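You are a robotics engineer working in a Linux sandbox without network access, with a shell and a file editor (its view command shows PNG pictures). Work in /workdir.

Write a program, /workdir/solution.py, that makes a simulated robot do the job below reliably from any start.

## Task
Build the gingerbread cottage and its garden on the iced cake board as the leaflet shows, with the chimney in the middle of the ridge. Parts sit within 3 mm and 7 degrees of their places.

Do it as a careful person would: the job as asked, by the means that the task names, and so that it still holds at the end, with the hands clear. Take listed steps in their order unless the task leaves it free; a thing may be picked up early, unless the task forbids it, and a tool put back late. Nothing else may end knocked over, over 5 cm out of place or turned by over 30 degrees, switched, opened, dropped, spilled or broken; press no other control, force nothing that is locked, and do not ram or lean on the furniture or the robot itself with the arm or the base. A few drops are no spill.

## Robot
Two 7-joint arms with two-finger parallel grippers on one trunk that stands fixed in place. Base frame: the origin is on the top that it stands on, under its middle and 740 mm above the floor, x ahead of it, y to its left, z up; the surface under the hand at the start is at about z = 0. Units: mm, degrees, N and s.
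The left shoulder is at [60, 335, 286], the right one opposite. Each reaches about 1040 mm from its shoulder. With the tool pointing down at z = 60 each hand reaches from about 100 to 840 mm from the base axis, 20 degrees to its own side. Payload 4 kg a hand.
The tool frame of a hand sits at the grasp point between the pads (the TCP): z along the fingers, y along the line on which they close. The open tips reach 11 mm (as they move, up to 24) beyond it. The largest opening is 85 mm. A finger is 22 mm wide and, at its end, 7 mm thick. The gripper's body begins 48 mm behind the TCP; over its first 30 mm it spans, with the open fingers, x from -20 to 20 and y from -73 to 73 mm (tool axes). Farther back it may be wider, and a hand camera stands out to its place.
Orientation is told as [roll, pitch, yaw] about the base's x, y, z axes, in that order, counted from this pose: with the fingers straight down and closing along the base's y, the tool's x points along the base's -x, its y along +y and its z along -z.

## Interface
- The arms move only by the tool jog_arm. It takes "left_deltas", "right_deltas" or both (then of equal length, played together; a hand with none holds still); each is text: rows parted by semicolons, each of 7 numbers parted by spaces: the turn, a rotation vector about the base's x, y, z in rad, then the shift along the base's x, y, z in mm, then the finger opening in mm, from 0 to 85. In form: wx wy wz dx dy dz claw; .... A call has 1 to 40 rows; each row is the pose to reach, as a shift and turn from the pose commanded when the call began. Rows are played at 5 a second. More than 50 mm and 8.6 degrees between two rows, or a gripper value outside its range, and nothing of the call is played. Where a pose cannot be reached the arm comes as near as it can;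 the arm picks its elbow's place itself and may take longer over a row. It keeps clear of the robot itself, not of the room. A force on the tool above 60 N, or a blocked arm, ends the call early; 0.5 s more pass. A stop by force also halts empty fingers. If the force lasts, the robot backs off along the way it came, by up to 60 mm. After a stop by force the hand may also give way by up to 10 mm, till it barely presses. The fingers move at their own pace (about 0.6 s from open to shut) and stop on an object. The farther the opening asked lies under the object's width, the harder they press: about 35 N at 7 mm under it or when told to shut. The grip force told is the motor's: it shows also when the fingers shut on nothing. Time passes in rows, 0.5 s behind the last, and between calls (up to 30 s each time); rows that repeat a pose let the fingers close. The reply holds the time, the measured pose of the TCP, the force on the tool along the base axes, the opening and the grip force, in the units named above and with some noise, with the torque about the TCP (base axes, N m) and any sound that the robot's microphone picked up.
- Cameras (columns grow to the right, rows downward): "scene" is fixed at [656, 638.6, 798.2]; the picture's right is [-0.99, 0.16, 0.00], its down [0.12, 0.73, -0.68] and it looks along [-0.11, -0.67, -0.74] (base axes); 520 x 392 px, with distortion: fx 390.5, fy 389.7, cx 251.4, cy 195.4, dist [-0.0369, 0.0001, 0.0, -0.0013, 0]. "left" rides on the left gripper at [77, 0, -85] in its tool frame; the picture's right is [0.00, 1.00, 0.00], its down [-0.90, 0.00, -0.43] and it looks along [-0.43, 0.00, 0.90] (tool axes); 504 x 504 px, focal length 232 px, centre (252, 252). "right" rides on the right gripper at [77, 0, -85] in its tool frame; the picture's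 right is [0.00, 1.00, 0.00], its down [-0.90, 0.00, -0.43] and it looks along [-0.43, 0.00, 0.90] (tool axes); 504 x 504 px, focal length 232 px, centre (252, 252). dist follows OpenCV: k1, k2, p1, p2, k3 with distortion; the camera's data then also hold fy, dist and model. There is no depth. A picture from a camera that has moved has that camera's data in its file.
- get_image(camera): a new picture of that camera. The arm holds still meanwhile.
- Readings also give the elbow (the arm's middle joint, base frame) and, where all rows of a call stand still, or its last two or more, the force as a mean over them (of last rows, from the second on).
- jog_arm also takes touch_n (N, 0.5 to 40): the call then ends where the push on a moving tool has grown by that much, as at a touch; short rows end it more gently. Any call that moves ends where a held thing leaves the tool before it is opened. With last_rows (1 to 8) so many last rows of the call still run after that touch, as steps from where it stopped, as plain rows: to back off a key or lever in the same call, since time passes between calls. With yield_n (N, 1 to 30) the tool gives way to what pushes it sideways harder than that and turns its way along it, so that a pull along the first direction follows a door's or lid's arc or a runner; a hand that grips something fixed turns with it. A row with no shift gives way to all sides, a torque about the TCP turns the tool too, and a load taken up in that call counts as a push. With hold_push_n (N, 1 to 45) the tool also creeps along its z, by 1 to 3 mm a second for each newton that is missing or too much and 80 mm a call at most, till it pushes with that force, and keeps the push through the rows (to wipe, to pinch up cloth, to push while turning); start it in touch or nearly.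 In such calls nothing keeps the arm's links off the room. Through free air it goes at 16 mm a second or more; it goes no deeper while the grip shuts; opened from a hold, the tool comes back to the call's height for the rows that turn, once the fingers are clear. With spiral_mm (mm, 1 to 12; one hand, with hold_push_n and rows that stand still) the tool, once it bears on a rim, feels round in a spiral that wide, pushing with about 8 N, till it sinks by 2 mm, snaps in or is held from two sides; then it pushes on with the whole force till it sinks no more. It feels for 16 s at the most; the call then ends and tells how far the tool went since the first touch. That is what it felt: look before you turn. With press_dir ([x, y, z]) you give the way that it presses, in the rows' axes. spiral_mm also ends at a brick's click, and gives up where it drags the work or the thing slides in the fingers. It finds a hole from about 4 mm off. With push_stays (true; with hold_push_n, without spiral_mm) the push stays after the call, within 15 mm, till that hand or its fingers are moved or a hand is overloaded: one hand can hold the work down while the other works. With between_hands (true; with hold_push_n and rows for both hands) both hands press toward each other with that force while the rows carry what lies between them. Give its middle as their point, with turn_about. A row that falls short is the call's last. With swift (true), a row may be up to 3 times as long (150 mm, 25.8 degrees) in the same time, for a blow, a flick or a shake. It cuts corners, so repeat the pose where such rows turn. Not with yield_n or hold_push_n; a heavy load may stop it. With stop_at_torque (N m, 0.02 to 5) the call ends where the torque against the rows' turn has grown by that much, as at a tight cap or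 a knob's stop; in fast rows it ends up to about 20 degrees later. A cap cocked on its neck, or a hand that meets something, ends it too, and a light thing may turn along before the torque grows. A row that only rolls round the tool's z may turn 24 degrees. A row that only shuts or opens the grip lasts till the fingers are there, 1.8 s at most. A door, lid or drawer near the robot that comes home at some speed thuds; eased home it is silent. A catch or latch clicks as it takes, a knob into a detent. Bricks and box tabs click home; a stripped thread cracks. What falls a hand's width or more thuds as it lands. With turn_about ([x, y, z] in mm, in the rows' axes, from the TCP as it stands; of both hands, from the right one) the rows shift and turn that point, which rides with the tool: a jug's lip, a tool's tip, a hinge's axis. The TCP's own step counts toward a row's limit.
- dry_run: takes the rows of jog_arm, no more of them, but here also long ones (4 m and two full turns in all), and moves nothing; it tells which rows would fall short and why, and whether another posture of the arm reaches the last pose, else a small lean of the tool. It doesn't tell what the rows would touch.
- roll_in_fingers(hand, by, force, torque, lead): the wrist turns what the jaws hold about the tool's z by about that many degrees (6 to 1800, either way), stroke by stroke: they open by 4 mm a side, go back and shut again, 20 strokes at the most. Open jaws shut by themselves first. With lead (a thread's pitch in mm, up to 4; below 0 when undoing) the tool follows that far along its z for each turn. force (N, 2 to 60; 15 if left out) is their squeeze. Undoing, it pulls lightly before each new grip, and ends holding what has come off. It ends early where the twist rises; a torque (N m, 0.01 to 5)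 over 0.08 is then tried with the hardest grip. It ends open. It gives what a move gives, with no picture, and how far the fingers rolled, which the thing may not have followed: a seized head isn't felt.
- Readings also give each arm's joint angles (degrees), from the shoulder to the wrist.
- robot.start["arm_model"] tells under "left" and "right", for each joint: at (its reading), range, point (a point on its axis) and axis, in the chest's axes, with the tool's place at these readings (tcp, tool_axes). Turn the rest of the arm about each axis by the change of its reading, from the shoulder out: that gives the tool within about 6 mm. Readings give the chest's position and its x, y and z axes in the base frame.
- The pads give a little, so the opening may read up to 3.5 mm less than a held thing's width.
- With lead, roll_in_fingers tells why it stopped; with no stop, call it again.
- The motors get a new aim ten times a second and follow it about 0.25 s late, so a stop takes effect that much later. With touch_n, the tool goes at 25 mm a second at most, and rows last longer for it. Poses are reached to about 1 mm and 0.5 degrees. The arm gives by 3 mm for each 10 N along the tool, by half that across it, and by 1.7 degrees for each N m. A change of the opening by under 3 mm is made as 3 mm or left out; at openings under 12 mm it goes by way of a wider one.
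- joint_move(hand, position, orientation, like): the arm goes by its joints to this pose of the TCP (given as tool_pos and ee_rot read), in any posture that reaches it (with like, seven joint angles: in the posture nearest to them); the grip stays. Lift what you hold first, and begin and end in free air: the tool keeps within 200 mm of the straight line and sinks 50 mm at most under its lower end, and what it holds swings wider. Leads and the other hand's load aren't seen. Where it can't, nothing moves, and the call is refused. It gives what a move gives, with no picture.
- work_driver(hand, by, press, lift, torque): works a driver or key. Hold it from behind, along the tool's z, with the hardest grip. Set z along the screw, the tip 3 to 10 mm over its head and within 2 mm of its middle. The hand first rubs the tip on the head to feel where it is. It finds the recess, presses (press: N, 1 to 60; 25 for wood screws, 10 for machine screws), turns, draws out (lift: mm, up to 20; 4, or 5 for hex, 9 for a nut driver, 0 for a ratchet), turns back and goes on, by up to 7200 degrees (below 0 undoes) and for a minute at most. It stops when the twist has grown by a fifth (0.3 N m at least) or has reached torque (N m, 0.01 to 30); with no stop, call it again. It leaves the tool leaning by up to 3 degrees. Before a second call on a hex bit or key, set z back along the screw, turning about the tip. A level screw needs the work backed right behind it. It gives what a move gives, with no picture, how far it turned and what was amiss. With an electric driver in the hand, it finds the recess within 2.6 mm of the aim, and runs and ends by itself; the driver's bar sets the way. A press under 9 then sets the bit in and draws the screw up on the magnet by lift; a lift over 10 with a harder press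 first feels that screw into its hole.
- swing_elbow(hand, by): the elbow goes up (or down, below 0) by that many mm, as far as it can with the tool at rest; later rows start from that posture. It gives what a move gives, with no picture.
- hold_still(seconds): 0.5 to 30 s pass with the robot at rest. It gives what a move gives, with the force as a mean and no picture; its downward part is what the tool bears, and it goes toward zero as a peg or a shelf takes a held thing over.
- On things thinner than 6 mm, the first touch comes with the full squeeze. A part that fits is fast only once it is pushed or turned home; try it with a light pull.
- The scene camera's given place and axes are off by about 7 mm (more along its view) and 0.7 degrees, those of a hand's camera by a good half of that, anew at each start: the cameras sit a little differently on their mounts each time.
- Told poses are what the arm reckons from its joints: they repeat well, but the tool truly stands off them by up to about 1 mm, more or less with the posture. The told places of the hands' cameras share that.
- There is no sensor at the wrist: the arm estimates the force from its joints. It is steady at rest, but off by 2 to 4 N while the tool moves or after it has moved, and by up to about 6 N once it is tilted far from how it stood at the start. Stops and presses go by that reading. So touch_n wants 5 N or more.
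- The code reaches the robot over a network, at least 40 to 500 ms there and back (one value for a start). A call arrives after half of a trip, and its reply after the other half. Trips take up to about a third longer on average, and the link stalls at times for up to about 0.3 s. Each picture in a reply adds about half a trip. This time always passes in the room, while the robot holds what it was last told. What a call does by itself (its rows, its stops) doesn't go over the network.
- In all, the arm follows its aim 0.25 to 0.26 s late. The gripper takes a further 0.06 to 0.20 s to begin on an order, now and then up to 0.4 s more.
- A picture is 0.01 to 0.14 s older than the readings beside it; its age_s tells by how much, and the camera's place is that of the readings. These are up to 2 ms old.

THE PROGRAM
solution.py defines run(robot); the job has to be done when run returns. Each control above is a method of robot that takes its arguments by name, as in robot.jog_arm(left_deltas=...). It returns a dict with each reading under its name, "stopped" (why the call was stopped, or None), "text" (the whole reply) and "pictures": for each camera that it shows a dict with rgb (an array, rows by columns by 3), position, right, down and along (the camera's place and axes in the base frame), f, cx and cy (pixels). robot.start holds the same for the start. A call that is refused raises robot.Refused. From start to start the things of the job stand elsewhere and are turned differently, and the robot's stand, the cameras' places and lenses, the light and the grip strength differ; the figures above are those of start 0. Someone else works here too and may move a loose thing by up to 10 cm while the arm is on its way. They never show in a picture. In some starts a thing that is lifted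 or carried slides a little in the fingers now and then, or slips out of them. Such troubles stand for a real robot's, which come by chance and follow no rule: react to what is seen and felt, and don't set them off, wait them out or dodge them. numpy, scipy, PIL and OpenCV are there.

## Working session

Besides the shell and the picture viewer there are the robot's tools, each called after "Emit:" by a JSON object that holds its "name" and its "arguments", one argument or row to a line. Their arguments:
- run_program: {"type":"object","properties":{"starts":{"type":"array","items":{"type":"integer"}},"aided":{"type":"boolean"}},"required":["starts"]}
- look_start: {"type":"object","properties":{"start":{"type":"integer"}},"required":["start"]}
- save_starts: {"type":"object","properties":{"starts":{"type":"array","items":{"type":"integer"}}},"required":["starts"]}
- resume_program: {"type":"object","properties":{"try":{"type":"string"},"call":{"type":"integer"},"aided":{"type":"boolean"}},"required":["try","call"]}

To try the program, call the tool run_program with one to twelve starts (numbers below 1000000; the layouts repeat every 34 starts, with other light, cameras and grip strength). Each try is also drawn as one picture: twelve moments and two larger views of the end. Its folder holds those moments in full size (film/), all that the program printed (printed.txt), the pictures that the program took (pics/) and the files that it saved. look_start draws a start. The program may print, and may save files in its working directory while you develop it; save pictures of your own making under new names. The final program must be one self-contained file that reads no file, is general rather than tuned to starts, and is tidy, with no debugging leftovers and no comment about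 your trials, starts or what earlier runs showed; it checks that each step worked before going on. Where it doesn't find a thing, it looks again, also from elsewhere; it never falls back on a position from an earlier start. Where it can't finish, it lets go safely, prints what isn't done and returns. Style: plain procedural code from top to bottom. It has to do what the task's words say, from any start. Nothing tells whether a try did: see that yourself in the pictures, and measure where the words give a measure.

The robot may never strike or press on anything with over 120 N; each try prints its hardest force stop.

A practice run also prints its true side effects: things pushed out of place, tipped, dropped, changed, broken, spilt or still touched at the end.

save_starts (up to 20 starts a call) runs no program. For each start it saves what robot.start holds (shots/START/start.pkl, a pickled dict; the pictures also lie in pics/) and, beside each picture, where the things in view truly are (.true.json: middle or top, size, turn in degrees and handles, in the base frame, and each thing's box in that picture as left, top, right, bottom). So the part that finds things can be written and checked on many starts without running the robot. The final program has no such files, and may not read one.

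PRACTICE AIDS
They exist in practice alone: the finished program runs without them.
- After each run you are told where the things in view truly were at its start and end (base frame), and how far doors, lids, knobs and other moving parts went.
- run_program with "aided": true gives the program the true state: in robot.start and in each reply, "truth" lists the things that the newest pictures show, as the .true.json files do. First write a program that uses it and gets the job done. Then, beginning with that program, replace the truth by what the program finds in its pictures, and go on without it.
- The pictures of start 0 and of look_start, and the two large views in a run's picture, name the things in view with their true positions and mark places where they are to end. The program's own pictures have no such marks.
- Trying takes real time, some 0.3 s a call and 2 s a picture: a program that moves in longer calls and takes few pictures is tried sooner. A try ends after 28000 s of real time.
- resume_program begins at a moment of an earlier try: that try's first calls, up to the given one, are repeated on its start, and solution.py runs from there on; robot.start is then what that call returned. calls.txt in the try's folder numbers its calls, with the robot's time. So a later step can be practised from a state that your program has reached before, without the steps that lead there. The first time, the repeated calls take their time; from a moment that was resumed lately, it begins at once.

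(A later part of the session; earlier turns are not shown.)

View /workdir/tmp/a.png

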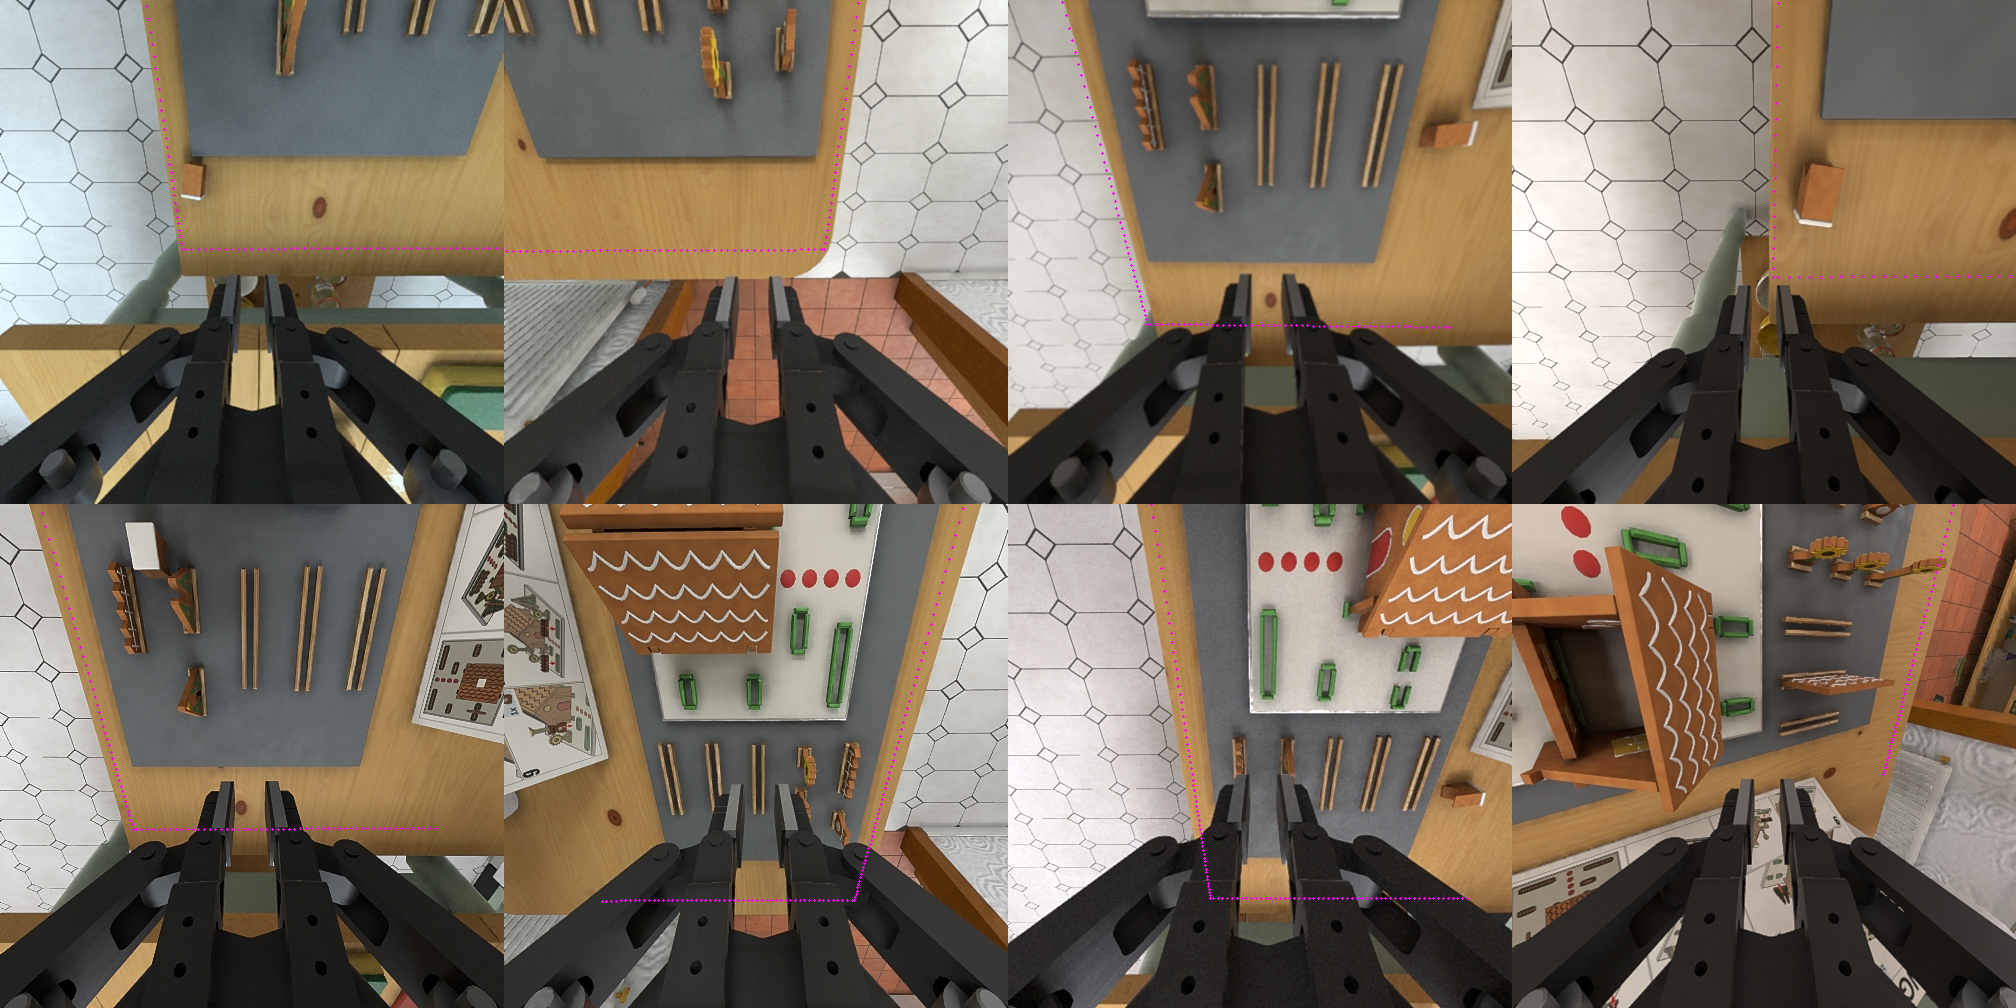

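```bash
cd /workdir && ls && wc -l src/* && cat build.sh && cat src/a_geometry.py src/b_model.py
```

```text
brief.py
build.sh
camlib.py
check.py
dev.py
head.py
lib_truth.py
pics
runs
shots
show.py
solution.py
src
start0
tmp
   45 src/a_geometry.py
  180 src/b_model.py
  233 src/c_vision.py
  171 src/d_motion.py
  220 src/e_find.py
   89 src/f_plan.py
  262 src/g_task.py
   82 src/z_dev.py
 1282 total
#!/bin/sh
cd /workdir
if [ "$1" = final ]; then cat src/[a-y]_*.py > solution.py; else cat src/[a-z]_*.py > solution.py; fi
python3 -m py_compile solution.py && wc -l solution.py; rm -rf __pycache__
import cv2
import numpy as np
from scipy.optimize import least_squares
from scipy.spatial.transform import Rotation

X, Y, Z = np.eye(3)
inv = np.linalg.inv
norm = np.linalg.norm


# ---------------------------------------------------------------- poses (4 x 4, mm and degrees)

def shift(x=0.0, y=0.0, z=0.0):
    pose = np.eye(4)
    pose[:3, 3] = x, y, z
    return pose


def turn(axis, degrees):
    pose = np.eye(4)
    pose[:3, :3] = Rotation.from_rotvec(np.radians(degrees) * np.asarray(axis, float)).as_matrix()
    return pose


def twist(six):
    """The pose for three shifts and a rotation vector in degrees."""
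    return shift(*six[:3]) @ turn(six[3:], 1.0)


def untwist(pose):
    return np.r_[pose[:3, 3], np.degrees(Rotation.from_matrix(pose[:3, :3]).as_rotvec())]


def apply(pose, points):
    return np.asarray(points, float) @ pose[:3, :3].T + pose[:3, 3]


def heading(pose):
    return np.degrees(np.arctan2(pose[1, 0], pose[0, 0]))


def apart(a, b):
    """Distance and angle between two poses."""
    six = untwist(inv(a) @ b)
    return norm(six[:3]), norm(six[3:])


# ---------------------------------------------------------------- the kit
# A body is a pose and a list of prisms. A prism is an outline in x and z, with a thickness along y.
# A part's origin is the middle of its foot. On the board, x runs along the fences and the path leads to -y.
# In the rack, x leads from the gables to the fences.

THICK = 7.0
MAT_TOP = 9.0
BOARD_TOP = 23.0
HOUSE = shift(0, 45)
FLAT = turn(X, -90)
QUARTER = turn(Z, 90)
HALF = turn(Z, 180)


def prism(outline, thick, colour, at=np.eye(4)):
    outline = np.array(outline, float)
    near, far = (np.insert(outline, 1, y, axis=1) for y in (-thick / 2, thick / 2))
    starts = np.vstack([near, far, near])
    ends = np.vstack([np.roll(near, -1, 0), np.roll(far, -1, 0), far])
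    dots = np.vstack([np.linspace(a, b, int(min(norm(b - a) / 6, 25)) + 1, False) for a, b in zip(starts, ends)])
    return dict(outline=outline, half=thick / 2, colour=colour, at=at, low=near.min(0), high=far.max(0),
                starts=apply(at, starts), ends=apply(at, ends), dots=apply(at, dots))


def block(size, colour, at=np.eye(4)):
    x, z = size[0] / 2, size[2] / 2
    return prism([(-x, -z), (x, -z), (x, z), (-x, z)], size[1], colour, at)


def mirrored(right_half):
    return right_half + [(-x, z) for x, z in reversed(right_half) if x != 0]


def disc(radius):
    return [(radius * np.cos(a), radius * np.sin(a)) for a in np.radians(np.arange(0, 360, 22.5))]


def sunflower(middle):
    petals = [(r * np.sin(a), middle - r * np.cos(a))
              for a, r in zip(np.radians(np.arange(30, 181, 15)), [18.3, 15.2] * 6)]
    return mirrored([(15, 0), (15, 12), (5, 19), (5, middle - 15)] + [(round(x, 2), z) for x, z in petals])


def ribs(at, spans, colour, height):
    """Ribs along both faces of a part, over the given spans."""
    return [block((b - a, 5, height), colour, at @ shift((a + b) / 2, side * 6.7, height / 2))
            for a, b in spans for side in (-1, 1)]


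def socket(at, foot, spans):
    """The piped ribs round a part's foot."""
    ends = [block((5, 14, 6), 'green', at @ shift(side * (foot / 2 + 3.25), 0, 3)) for side in (-1, 1)]
    return ribs(at, spans, 'green', 6) + ends


GABLE = mirrored([(33.6, 0), (35.6, 4), (35.6, 30), (44.4, 30), (44.4, 4), (46.4, 0), (61, 0), (61, 53),
                  (66, 58), (61, 63), (56, 58), (0, 114)])

# For each kind: its outline, the length of its foot, how high the fingertips take it, and its places in the rack.
KINDS = {
    'wall': (mirrored([(60, 0), (60, 58), (50.4, 58), (48.4, 54), (48.4, 29), (39.6, 29), (39.6, 54), (37.6, 58)]),
             120, 36, [(130, -245), (130, 245)]),
    'door gable': (GABLE, 122, 86, [(0, -245)]),
    'window gable': (GABLE, 122, 86, [(0, 245)]),
    'roof slab': (mirrored([(39.4, 0), (39.4, 9), (48.6, 9), (48.6, 0), (62, 0), (62, 88)]),
                  124, 70, [(65, -245), (65, 245)]),
    'lower tree half': (mirrored([(29, 0), (29, 10), (9.5, 66), (6.4, 66), (4.4, 62), (4.4, 33)]), 58, 42, [(195, 215)]),
    'upper tree half': (mirrored([(4.4, 34), (4.4, 4), (6.4, 0), (29, 0), (29, 10), (3, 86)]), 58, 69, [(195, 310)]),
    'tall sunflower': (sunflower(75), 30, 70, [(195, -345)]),
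    'short sunflower': (sunflower(46), 30, 41, [(195, -275), (195, -205)]),
    'cat': (mirrored([(15, 0), (16.7, 10), (14, 24), (9.3, 31.5), (13, 37.5), (13, 53), (6, 47)]), 33, 29, [(260, -320)]),
    'fence': (mirrored([(40, 0), (40, 25), (32, 32), (24, 25), (16, 32), (8, 25), (0, 32)]),
              80, 14, [(260, -225), (260, 225)]),
}
CHIMNEY = [prism(mirrored([(0, 12.5), (12.5, 0), (15, 0), (15, 36)]), 22, 'brown'), block((31.5, 23.5, 4), 'snow', shift(z=38))]


def on_roof(side, lean=45.0):
    """A slab with its notches on the pegs of one side, leaning from the upright towards the ridge."""
    pegs = HOUSE @ turn(Z, side * 90) @ shift(0, -56, 58) @ turn(X, -45)
    return pegs @ shift(z=THICK * np.sin(np.radians(45 - lean))) @ turn(X, 45 - lean) @ shift(0, -THICK / 2, -9)


# The leaflet's steps in their order: what goes where on the board.
STEPS = [
    ('wall', HOUSE @ shift(-40) @ QUARTER), ('wall', HOUSE @ shift(40) @ QUARTER),
    ('door gable', HOUSE @ shift(0, -44)), ('window gable', HOUSE @ shift(0, 44)),
    ('roof slab', on_roof(-1)), ('roof slab', on_roof(1)),
    ('chimney', HOUSE @ shift(z=111.4)),
    ('lower tree half', shift(108, 60)), ('upper tree half', shift(108, 60) @ QUARTER),
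    ('tall sunflower', shift(-112, 80)), ('short sunflower', shift(-112, 0)), ('short sunflower', shift(112, -30)),
    ('cat', shift(-48, -50)),
    ('fence', shift(-85, -98)), ('fence', shift(85, -98)),
]


def board_prisms():
    prisms = [block((300, 240, 14), 'icing', shift(z=-7))]
    prisms += [prism(disc(7.8), 0.1, 'red', shift(0, y) @ FLAT) for y in (-35, -57, -79, -101)]
    for kind, place in STEPS:
        if kind == 'wall':
            prisms += socket(place, 120, [(-32, 32)])
        elif kind == 'lower tree half':
            prisms += socket(place, 58, [(-29, -8), (8, 29)])
        elif kind in ('tall sunflower', 'short sunflower', 'cat', 'fence'):
            foot = KINDS[kind][1]
            prisms += socket(place, foot, [(-foot / 2, foot / 2)])
    return prisms


def rack_and_parts():
    """The grey mat with its rails, the table and the leaflet, and the flat parts as they stand between the rails."""
    prisms = [block((350, 860, MAT_TOP), 'mat', shift(135, 0, -MAT_TOP / 2)),
              block((880, 1500, 30), 'wood', shift(-105, 0, -MAT_TOP - 15)),
              block((200, 470, 1), 'paper', shift(-195, 0, -MAT_TOP)),
              prism([(-115, 65), (-225, 265), (-300, 265), (-300, 65)], 700, 'paper')]
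    parts = []
    for kind, (outline, foot, _, places) in KINDS.items():
        for x, y in places:
            home = shift(x, y) @ QUARTER
            prisms += ribs(home, [(-foot / 2, foot / 2)], 'rail', 8)
            parts.append(dict(kind=kind, home=home, pose=home, prisms=[prism(outline, THICK, 'brown')], on='rack', misses=0))
    return dict(pose=np.eye(4), prisms=prisms), parts


def gripper_prisms(opening):
    """The hand and its camera in the tool's frame. A narrow gap between the pads is too dark to see into."""
    y, tip = opening / 2, 23.5 - 12.5 * (opening / 85) ** 3
    pad = y if opening > 10 else 0
    finger = [(pad, tip), (y + 7.5, tip), (y + 15, tip - 20), (y + 19, tip - 38), (pad, tip - 38)]
    links = [(y, tip - 38), (y + 21, tip - 38), (y + 30, tip - 52), (max(66, y + 30), -62), (66, -78), (0, -78),
             (0, -52), (3.4, -52)]
    prisms = [prism(outline, thick, 'dark', turn(Z, angle))
              for outline, thick in ((finger, 23), (links, 40)) for angle in (-90, 90)]
    return prisms + [prism(disc(45), 270, 'dark', shift(z=-213) @ FLAT), block((60, 60, 40), 'lens', shift(75, 0, -95))]


def dots_of(bodies):
    return np.vstack([apply(body['pose'], solid['dots']) for body in bodies for solid in body['prisms']])


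def move(bodies, change):
    for body in bodies:
        body['pose'] = change @ body['pose']


def inside(outline, points):
    a, b = outline, np.roll(outline, -1, 0)
    x, z = points[:, :1], points[:, 1:]
    crossing = a[:, 0] + (z - a[:, 1]) * (b[:, 0] - a[:, 0]) / (b[:, 1] - a[:, 1] + 1e-12)
    return (((a[:, 1] > z) != (b[:, 1] > z)) & (x < crossing)).sum(1) % 2 == 1


def distance(bodies, points, least):
    """How near the points come to the bodies, if nearer than least."""
    for body in bodies:
        for solid in body['prisms']:
            pose = body['pose'] @ solid['at']
            local = (points - pose[:3, 3]) @ pose[:3, :3]
            local = local[((local > solid['low'] - least) & (local < solid['high'] + least)).all(1)]
            if len(local):
                side = np.roll(solid['outline'], -1, 0) - solid['outline']
                offset = local[:, None, ::2] - solid['outline']
                share = np.clip((offset * side).sum(2) / (side ** 2).sum(1), 0, 1)
                flat = norm(offset - share[..., None] * side, axis=2).min(1) * ~inside(solid['outline'], local[:, ::2])
                least = min(least, np.hypot(flat, np.maximum(abs(local[:, 1]) - solid['half'], 0)).min())
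    return least


def clearance(movers, poses, obstacles, enough):
    """How near bodies that are given in the tool's frame come to the obstacles at these poses of the tool."""
    own, foreign = dots_of(movers), dots_of(obstacles)
    for pose in poses:
        enough = distance(obstacles, apply(pose, own), enough)
        enough = distance(movers, apply(inv(pose), foreign[norm(foreign - pose[:3, 3], axis=1) < 380]), enough)
        if enough == 0:
            break
    return enough
```

```bash
cd /workdir && cat src/c_vision.py src/d_motion.py
```

```text
# ---------------------------------------------------------------- seeing

# Hues as (red - green, green - blue, blue). An edge is sought along the difference of its two sides' hues,
# or, where they are alike, as a step in the shading.
HUES = {'brown': (70, 45, 0), 'green': (-65, 75, 0), 'red': (130, 0, 0), 'wood': (40, 62, 0),
        'rail': (38, 40, 0), 'icing': (0, 0, 0), 'mat': (0, 0, 0), 'none': (0, 0, 0), 'snow': (0, 0, 110), 'paper': (0, 0, 110)}
OUTLINED = ('brown', 'green', 'red', 'snow', 'rail')


def view_of(picture, correction=np.eye(4), gains=1.0):
    """A picture with its camera's pose, and its colours split into hues and shading."""
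    pose = shift(*picture['position'])
    pose[:3, :3] = Rotation.from_matrix(np.array([picture[k] for k in ('right', 'down', 'along')]).T).as_matrix()
    rgb = np.clip(picture['rgb'] * gains, 0, 255).astype(np.uint8)
    red, green, blue = np.moveaxis(rgb.astype(np.float32), 2, 0)
    return dict(told=pose, pose=pose @ correction, rgb=rgb, hands=[],
                hues=np.dstack([red - green, green - blue, blue, 2 * np.log(red + 20)]),
                focal=np.array([picture['f'], picture.get('fy', picture['f'])]),
                centre=np.array([picture['cx'], picture['cy']]), bulge=picture.get('dist', [0.0])[0])


def project(view, points):
    local = apply(inv(view['pose']), points)
    flat = local[..., :2] / np.maximum(local[..., 2:], 1.0)
    spread = np.minimum((flat ** 2).sum(-1, keepdims=True), 2.0)
    return flat * (1 + view['bulge'] * spread) * view['focal'] + view['centre'], local[..., 2]


def rays(view, pixels):
    flat = (np.asarray(pixels, float) - view['centre']) / view['focal']
    flat = flat / (1 + view['bulge'] * (flat ** 2).sum(-1, keepdims=True))
    return np.c_[flat, np.ones(len(flat))] @ view['pose'][:3, :3].T


def within(view, pixels, margin=2):
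    rows, columns = view['rgb'].shape[:2]
    return ((pixels > margin) & (pixels < (columns - 1 - margin, rows - 1 - margin))).all(-1)


def sample(image, pixels):
    flat = pixels.reshape(-1, 2).astype(np.float32)
    padded = np.pad(flat, ((0, -len(flat) % 500 + 500), (0, 0))).reshape(-1, 500, 2)
    values = cv2.remap(image, padded, None, cv2.INTER_LINEAR, borderMode=cv2.BORDER_REPLICATE)
    return values.reshape(padded.size // 2, -1)[:len(flat)].reshape(pixels.shape[:-1] + image.shape[2:])


def cast(bodies, origin, directions):
    """For each ray the depth, the body's number and the colour of the first thing that it meets."""
    depth = np.full(len(directions), np.inf)
    owner = np.full(len(directions), -1)
    colour = np.full(len(directions), 'none', dtype='U5')
    units = directions / norm(directions, axis=1, keepdims=True)
    for number, body in enumerate(bodies):
        for solid in (solid for solid in body['prisms'] if solid['colour'] != 'lens'):
            pose = body['pose'] @ solid['at']
            middle = apply(pose, (solid['low'] + solid['high']) / 2) - origin
            near = np.flatnonzero(middle @ middle - (units @ middle) ** 2 < norm(solid['high'] - solid['low']) ** 2 / 4)
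            if not len(near):
                continue
            start = (origin - pose[:3, 3]) @ pose[:3, :3]
            way = directions[near] @ pose[:3, :3] + 1e-9
            first, second = (solid['low'] - start) / way, (solid['high'] - start) / way
            enter = np.maximum(np.minimum(first, second).max(1), 0)
            leave = np.maximum(first, second).min(1)
            keep = (enter < leave) & (enter < depth[near])
            near, way, enter, leave = near[keep], way[keep][:, ::2], enter[keep], leave[keep]
            corner = solid['outline'] - start[::2]
            side = np.roll(corner, -1, 0) - corner
            cross = way[:, :1] * side[:, 1] - way[:, 1:] * side[:, 0] + 1e-12
            reach = (corner[:, 0] * side[:, 1] - corner[:, 1] * side[:, 0]) / cross
            share = (corner[:, 0] * way[:, 1:] - corner[:, 1] * way[:, :1]) / cross
            valid = (share >= 0) & (share <= 1) & (reach > enter[:, None] - 1e-4) & (reach < leave[:, None] + 1e-4)
            hit = np.where(inside(corner, way * enter[:, None]), enter, np.where(valid, reach, np.inf).min(1))
            better = hit < depth[near]
            depth[near[better]], owner[near[better]], colour[near[better]] = hit[better], number, solid['colour']
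    return depth, owner, colour


def colours_due(view, bodies):
    """The colour that the bodies should show at every third pixel."""
    rows, columns = view['rgb'].shape[:2]
    grid = np.stack(np.meshgrid(np.arange(1, columns, 3), np.arange(1, rows, 3)), -1)
    return cast(bodies + view['hands'], view['pose'][:3, 3], rays(view, grid.reshape(-1, 2)))[2].reshape(grid.shape[:2])


def mat_grey(view, colours):
    return np.median(view['rgb'][1::3, 1::3][colours == 'mat'], axis=0) if (colours == 'mat').sum() > 100 else np.full(3, 95.0)


def outline_points(view, bodies, others):
    """Points on the edges that the view shows of the bodies, with their normals and what changes across them."""
    solids = [(number, body['pose'], solid) for number, body in enumerate(bodies)
              for solid in body['prisms'] if solid['colour'] in OUTLINED]
    starts, ends = (np.vstack([apply(pose, solid[key]) for _, pose, solid in solids]) for key in ('starts', 'ends'))
    owners = np.concatenate([[number] * len(solid['starts']) for number, _, solid in solids])
    (a, deep_a), (b, deep_b) = project(view, starts), project(view, ends)
    length = norm(b - a, axis=1)
    counts = np.where((deep_a > 20) & (deep_b > 20) & (length > 1.5), 1.7 * np.sqrt(length) - 1, 0).astype(int)
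    edge = np.repeat(np.arange(len(counts)), counts)
    share = (np.arange(len(edge)) - np.repeat(np.cumsum(counts) - counts, counts) + 1.0) / (counts[edge] + 1)
    points = starts[edge] + share[:, None] * (ends - starts)[edge]
    pixels, deep = project(view, points)
    keep = within(view, pixels, 6)
    edge, points, pixels, deep = edge[keep], points[keep], pixels[keep], deep[keep]
    normals = (b - a)[edge][:, ::-1] * (1, -1) / length[edge, None]
    probes = pixels[:, None] + np.array([-2.0, -0.2, 0.2, 2.0])[:, None] * normals[:, None]
    found = cast(bodies + others + view['hands'], view['pose'][:3, 3], rays(view, probes.reshape(-1, 2)))
    depth, owner, colour = (value.reshape(-1, 4) for value in found)
    hue = np.array([HUES.get(name, (np.nan,) * 3) for name in colour.ravel()], float).reshape(-1, 4, 3)
    own = (owner[:, 1:3] == owners[edge, None]) & (abs(depth[:, 1:3] - deep[:, None]) < 3) & np.isin(colour[:, 1:3], OUTLINED)
    shown = own.any(1) & (depth[:, 1:3].min(1) > deep - 3)
    outward = np.where(own[:, :1], 1.0, -1.0)
    contrast = (hue[:, 1] - hue[:, 2]) * outward
    beside = abs(((hue[:, ::3] - hue[:, 1:3]) * contrast[:, None]).sum(2)).max(1)
    coloured = (norm(contrast, axis=1) > 34) & (beside < 0.3 * (contrast ** 2).sum(1))
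    shaded = np.isin(colour, ('brown', 'rail')).all(1) & (len(bodies) == 1 and 'kind' in bodies[0])
    contrast = np.c_[contrast * coloured[:, None], ~coloured]
    keep = shown & (coloured | shaded)
    return points[keep], (normals * outward)[keep], contrast[keep]


def steps_at(view, pixels, normals, contrast, width):
    """How much of the expected edge the picture shows within a width round each pixel."""
    inner, outer = (sample(view['hues'], pixels + side * width / 2 * normals) for side in (-1, 1))
    step = ((inner - outer) * contrast).sum(-1) / (contrast ** 2).sum(-1)
    return np.where(contrast[..., 3] > 0, abs(step), step)


def edge_offsets(view, pixels, normals, contrast, reach):
    """How far along each normal the picture shows the expected edge, and whether it shows one."""
    offsets = np.arange(-reach, reach + 0.01, 0.5)
    step = steps_at(view, pixels + offsets[:, None, None] * normals, normals, contrast, 1.5).T
    peak = (step[:, 1:-1] >= step[:, :-2]) & (step[:, 1:-1] > step[:, 2:])
    best = 1 + (peak * step[:, 1:-1] * np.exp(-0.5 * (offsets[1:-1] / reach) ** 2)).argmax(1)
    rows = np.arange(len(best))
    before, top, after = step[rows, best - 1], step[rows, best], step[rows, best + 1]
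    fine = np.clip((after - before) / (4 * top - 2 * before - 2 * after + 1e-9), -0.5, 0.5)
    return offsets[best] + 0.5 * fine, peak[rows, best - 1] & (top > 0.14)


def slopes(view, frame, points, normals):
    """How the points move along their normals, in pixels, with each of the frame's six motions."""
    local, pixels = apply(inv(frame), points), project(view, points)[0]
    return np.transpose([((project(view, apply(frame @ twist(step), local))[0] - pixels) * normals).sum(1) / 0.01
                         for step in 0.01 * np.eye(6)])


def fit(view, bodies, others, frame, slack, reaches=(4, 2.5, 2)):
    """The change of pose that lays the bodies' edges on the picture's, and the share of the outline that then matches.

    slack holds the expected errors along and about the frame's axes."""
    change, moved, slack = np.eye(4), np.zeros(7), np.r_[slack, 0.3]
    for reach in reaches:
        points, normals, contrast = outline_points(view, [dict(body, pose=change @ body['pose']) for body in bodies], others)
        if len(points) < 8:
            return np.eye(4), 0.0
        pixels, deep = project(view, points)
        coloured, blur = contrast[:, 3] == 0, np.hypot(0.7, 0.35 * view['focal'][0] / deep)
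        misses, seen = edge_offsets(view, pixels, normals, contrast, reach)
        rows, misses = np.c_[slopes(view, change @ frame, points, normals), coloured] / blur[:, None], misses / blur
        moved[6], step = 0.0, np.zeros(7)
        for width in np.geomspace(reach, max(reach / 4, 0.6), 6):
            weights = seen * np.where(coloured, 1.0, 0.6) / (1 + ((misses - rows @ step) / width) ** 2) ** 2
            step = np.linalg.solve((rows.T * weights) @ rows + np.diag(slack ** -2.0), (rows.T * weights) @ misses - moved / slack ** 2)
        moved += step
        change = change @ frame @ twist(step[:6]) @ inv(frame)
    counted = np.where(coloured, 1.0, 0.2)
    return change, counted @ (seen & (abs(misses - rows @ step) < 1.1)) / counted.sum()


def scan(view, part, others, frame, span):
    """The slide and turn in the frame's xz plane that suit the picture best, and by how many edge points they do better."""
    points, normals, contrast = outline_points(view, [part], others)
    if len(points) < 8:
        return np.eye(4), 0.0
    local, line = apply(inv(frame), points), np.linspace(-span, span, 21)
    slides = np.stack(np.meshgrid(line, 0, line), -1).reshape(-1, 3)
    scores = []
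    for angle in line:
        pixels = project(view, apply(frame, apply(turn(Y, angle), local) + slides[:, None]))[0]
        shown = np.clip(steps_at(view, pixels, normals, contrast, 2.5) / 0.3 - 0.3, 0, 1) @ np.where(contrast[:, 3] > 0, 0.6, 1.7)
        scores.append(shown - np.hypot(norm(slides * (0.35, 0, 0.15), axis=1), 0.45 * angle))
    scores = np.array(scores)
    angle, slide = np.unravel_index(scores.argmax(), scores.shape)
    return frame @ shift(*slides[slide]) @ turn(Y, line[angle]) @ inv(frame), scores.max() - scores[10, len(slides) // 2]


def marks_of(bodies):
    """Points spread through the green and brown prisms, as the bodies stand."""
    marks = []
    for body in bodies:
        for solid in body['prisms']:
            if solid['colour'] in ('green', 'brown'):
                cells = [np.linspace(a, b, 2 * int((b - a) / 16 + 1) + 1)[1::2] for a, b in zip(solid['low'], solid['high'])]
                points = np.stack(np.meshgrid(*cells), -1).reshape(-1, 3)
                points = apply(body['pose'] @ solid['at'], points[inside(solid['outline'], points[:, ::2])])
                marks += [(solid['colour'], point) for point in points]
    return marks


def colour_mask(view, colour):
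    red, green, blue = np.moveaxis(view['rgb'].astype(np.float32), 2, 0)
    warm, yellow = (red - green) / (red + green + blue + 30), (green - blue) / (red + green + blue + 30)
    if colour == 'green':
        return np.clip(np.minimum(-warm, yellow) / 0.08, 0, 1)
    return np.clip(np.minimum(warm - 0.06, warm - 0.75 * yellow) / 0.05, 0, 1) * (yellow > 0.3 * warm)


def search(views, bodies, middle, spans, yaws, step):
    """The pose round a point at which the bodies, given about their origin, match the colours best."""
    marks = marks_of(bodies)
    border = int(max(norm(point[:2]) for _, point in marks) / step) + 2
    xs, ys = (mid + step * np.arange(-(span // step) - border, span // step + border + 1) for mid, span in zip(middle, spans))
    maps = {}
    for colour, level in {(colour, int(point[2] // 15)) for colour, point in marks}:
        grid = np.stack(np.meshgrid(xs, ys, [middle[2] + 15 * level + 6], indexing='ij'), -1)[:, :, 0]
        total, seen = 0.0, 0.0
        for view in views:
            pixels, deep = project(view, grid)
            shown = within(view, pixels) & (deep > 50)
            total, seen = total + shown * sample(colour_mask(view, colour), pixels), seen + shown
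        evidence = (total / np.maximum(seen, 1)).astype(np.float32)
        maps[colour, level] = cv2.GaussianBlur(evidence, None, 4 / step) - cv2.GaussianBlur(evidence, None, 24 / step)
    best = (-np.inf, None)
    for yaw in yaws:
        offsets = np.rint(apply(turn(Z, yaw), [point for _, point in marks])[:, :2] / step).astype(int) + border
        score = sum(maps[colour, int(point[2] // 15)][i:i + len(xs) - 2 * border, j:j + len(ys) - 2 * border]
                    for (colour, point), (i, j) in zip(marks, offsets)) / len(marks)
        i, j = np.unravel_index(score.argmax(), score.shape)
        if score[i, j] > best[0]:
            best = (score[i, j], shift(xs[i + border], ys[j + border], middle[2]) @ turn(Z, yaw))
    return best[1]


# ---------------------------------------------------------------- moving

HANDS = {'left': 1, 'right': -1}
DOWN = np.diag([-1.0, 1.0, -1.0, 1.0])
UPPER_ARM, FOREARM, WRIST = 421.0, 314.0, 309.5
LOWEST, HIGHEST = (-150, 2, -150, 18, -150, 12, -172), (150, 115, 150, 145, 150, 117, 172)
SWINGS = np.arange(-30, 51, 10.0)


def tool_pose(reply, hand):
    pose = shift(*reply[hand + '_tool_pos'])
    pose[:3, :3] = Rotation.from_euler('xyz', reply[hand + '_ee_rot'], degrees=True).as_matrix()
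    return pose @ DOWN


def postures(job, hand, tool):
    """For each swing of the elbow: the joint angles at this pose of the tool, and the room that they leave, in degrees.

    The room also shrinks where the elbow or the wrist comes down beyond the table's ends."""
    side, shoulder, wrist = HANDS[hand], job['shoulder'][hand], tool[:3, 3] - WRIST * tool[:3, 2]
    span = norm(wrist - shoulder)
    ahead = (wrist - shoulder) / span
    along = np.clip((span ** 2 + UPPER_ARM ** 2 - FOREARM ** 2) / (2 * span), 0, UPPER_ARM - 0.1)
    outward = np.cross(Z, ahead) / norm(np.cross(Z, ahead))
    bulge = np.outer(np.cos(np.radians(SWINGS)), np.cross(ahead, outward)) + np.outer(np.sin(np.radians(SWINGS)), side * outward)
    elbow = shoulder + along * ahead + np.sqrt(UPPER_ARM ** 2 - along ** 2) * bulge
    links = np.stack(np.broadcast_arrays(Z, elbow - shoulder, wrist - elbow, tool[:3, 2]), 1)
    links = links / norm(links, axis=2, keepdims=True)
    hinges = np.cross(links[:, :-1], links[:, 1:])
    axes = np.stack(np.broadcast_arrays(Y, *hinges.swapaxes(0, 1), -tool[:3, 1]), 1)
    joints = np.zeros((len(SWINGS), 7))
    joints[:, ::2] = np.arctan2((np.cross(axes[:, :-1], axes[:, 1:]) * links).sum(2), (axes[:, :-1] * axes[:, 1:]).sum(2))
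    joints[:, 1::2] = np.arctan2(norm(hinges, axis=2), (links[:, :-1] * links[:, 1:]).sum(2))
    joints = np.degrees(joints) * (-side, 1, side, 1, side, 1, side)
    room = (np.minimum(joints - LOWEST, HIGHEST - joints) * (0.5, 1, 0.5, 1, 0.5, 1, 0.5)).min(1)
    for _, sideways, height in (apply(inv(job['rack']['pose']), joint).T for joint in (elbow, wrist)):
        room = np.minimum(room, np.maximum(570 - abs(sideways), height - 470) / 4)
    return joints, room


def best_swing(job, hand, tool):
    return np.argmax(np.minimum(postures(job, hand, tool)[1], 25) - 0.15 * abs(SWINGS - 10))


def room_at(job, hand, tool):
    return (postures(job, hand, tool)[1] - 0.15 * abs(SWINGS - 10)).max()


def line(a, b, spin=0.0, pace=35.0):
    """Poses from a to b that start and end softly and turn about the vertical by about spin."""
    x, y, z, w = Rotation.from_matrix(b[:3, :3] @ a[:3, :3].T).as_quat()
    spin += (2 * np.degrees(np.arctan2(z, w)) - spin + 180) % 360 - 180
    rest = untwist(turn(Z, -spin) @ b @ inv(a))[3:]
    rows = int(max(norm(b[:3, 3] - a[:3, 3]) / pace, (abs(spin) + norm(rest)) / 6.5)) + 2
    poses = []
    for share in np.arange(1, rows + 1) / rows:
        share -= 0.28 * np.sin(2 * np.pi * share) / (2 * np.pi)
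        pose = turn(Z, spin * share) @ turn(rest, share) @ a
        pose[:3, 3] = a[:3, 3] + share * (b[:3, 3] - a[:3, 3])
        poses.append(pose)
    return poses


def play(job, hand, poses, opening=None, **options):
    """Sends the hand through the poses and tells whether it got to the end of them."""
    arm = job[hand]
    arm['opening'] = opening or arm['opening']
    for first in range(0, len(poses), 40):
        rows = [np.r_[np.radians(untwist(pose @ inv(arm['aim']))[3:]), pose[:3, 3] - arm['aim'][:3, 3], arm['opening']]
                for pose in poses[first:first + 40]]
        text = '; '.join(' '.join('%.5f' % value for value in row) for row in rows)
        job['reply'] = job['robot'].jog_arm(**{hand + '_deltas': text}, **options)
        arm['aim'], tool = poses[first:first + 40][-1], tool_pose(job['reply'], hand)
        if job['reply']['stopped'] or max(apart(tool, arm['aim'])) > 4:
            arm['aim'] = tool
            return False
    return True


def glide(job, hand, target, pace=20.0, **options):
    return play(job, hand, line(job[hand]['aim'], target, pace=pace) + [target], **options)


def set_fingers(job, hand, opening):
    play(job, hand, [job[hand]['aim']] * 2, opening)


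def held_by(job, hand):
    return [part for part in job['parts'] if part['on'] == hand]


def carried(job, hand):
    """The hand and what it holds, in the tool's frame."""
    bodies = [dict(pose=np.eye(4), prisms=gripper_prisms(job[hand]['opening']))]
    return bodies + [dict(pose=part['held'], prisms=part['prisms']) for part in held_by(job, hand)]


def scenery(job, *without):
    """All that stands still, but for the given bodies."""
    bodies = [job['rack'], job['board']] + [part for part in job['parts'] if part['on'] in ('rack', 'board', 'table')]
    return [body for body in bodies if not any(body is other for other in without)]


def route(job, hand, start, target, spin=0.0):
    """The lowest way up, across and down that keeps well clear of everything, the loose chimney too."""
    if norm(start[:2, 3] - target[:2, 3]) < 6 and apart(start, target)[1] < 6:
        return line(start, target) + [target]
    movers, obstacles = carried(job, hand), scenery(job)
    lows = [apply(tool, dots_of(movers))[:, 2].min() for tool in (start, target)]
    for level in range(66, 320, 14):
        a, b = (shift(z=max(level - low, 0)) @ tool for tool, low in zip((start, target), lows))
        across = line(a, b, spin)
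        if clearance(movers, [a] + across, obstacles, 22) > 20:
            break
    return line(start, a) + across + line(b, target) + [target]


def hub(job, hand, tool, swing):
    """A pose high over the table and within easy reach, to which the tool gets from here without turning."""
    lift = max(240 - apply(tool, dots_of(carried(job, hand)))[:, 2].min(), 0)
    outward = (tool[:3, 3] - WRIST * tool[:3, 2] - job['shoulder'][hand]) * (1, 1, 0)
    hubs = {step: shift(*step * outward / norm(outward) + lift * Z) @ tool for step in range(-240, 181, 30)}
    return hubs[max(hubs, key=lambda step: min(postures(job, hand, hubs[step])[1][swing], 18) - abs(step) / 40)]


def swing_to(job, hand, tool, swing):
    """Goes to a pose high over the table: by the joints, with the elbow swung as given, or else in rows."""
    joints = postures(job, hand, tool)[0][swing]
    try:
        job['reply'] = job['robot'].joint_move(
            hand=hand, position=tool[:3, 3].tolist(), like=joints.tolist(),
            orientation=Rotation.from_matrix((tool @ DOWN)[:3, :3]).as_euler('xyz', degrees=True).tolist())
    except job['robot'].Refused:
        return play(job, hand, line(job[hand]['aim'], tool, HANDS[hand] * (job['reply'][hand + '_joint angles'][6] - joints[6])))
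    job[hand]['aim'] = tool_pose(job['reply'], hand) if job['reply']['stopped'] else tool
    return not job['reply']['stopped']


def travel(job, hand, target):
    """Takes the hand to the target over the top of things: straight if the joints can follow, or else by way of two hubs."""
    park(job, other_than(hand))
    job[hand]['parked'] = False
    start, angles = job[hand]['aim'], job['reply'][hand + '_joint angles']
    swing = abs(postures(job, hand, start)[0] - angles).sum(1).argmin()
    way = route(job, hand, start, target, HANDS[hand] * (angles[6] - postures(job, hand, target)[0][swing, 6]))
    joints, rooms = (np.array(values)[:, swing] for values in zip(*[postures(job, hand, pose) for pose in way]))
    smooth = abs(np.diff(joints, axis=0, prepend=[angles])).max() < 30 and rooms.min() > min(rooms[0], rooms[-1], 10) - 3
    wanted = best_swing(job, hand, target)
    if smooth and rooms[-1] > min(room_at(job, hand, target), 12) - 6 and abs(swing - wanted) < 4:
        return play(job, hand, way)
    play(job, hand, route(job, hand, start, hub(job, hand, start, swing)))
    return swing_to(job, hand, hub(job, hand, target, wanted), wanted) and play(job, hand, route(job, hand, job[hand]['aim'], target))


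def other_than(hand):
    return 'right' if hand == 'left' else 'left'


def rest_pose(hand):
    return shift(430, 500 * HANDS[hand], 280) @ turn(Z, 90 * HANDS[hand]) @ DOWN


def park(job, hand):
    """Takes the hand out of the other one's way."""
    if not job[hand]['parked']:
        start, rest = job[hand]['aim'], rest_pose(hand)
        swing = abs(postures(job, hand, start)[0] - job['reply'][hand + '_joint angles']).sum(1).argmin()
        play(job, hand, route(job, hand, start, hub(job, hand, start, swing)))
        job[hand]['parked'] = swing_to(job, hand, rest, best_swing(job, hand, rest))
```

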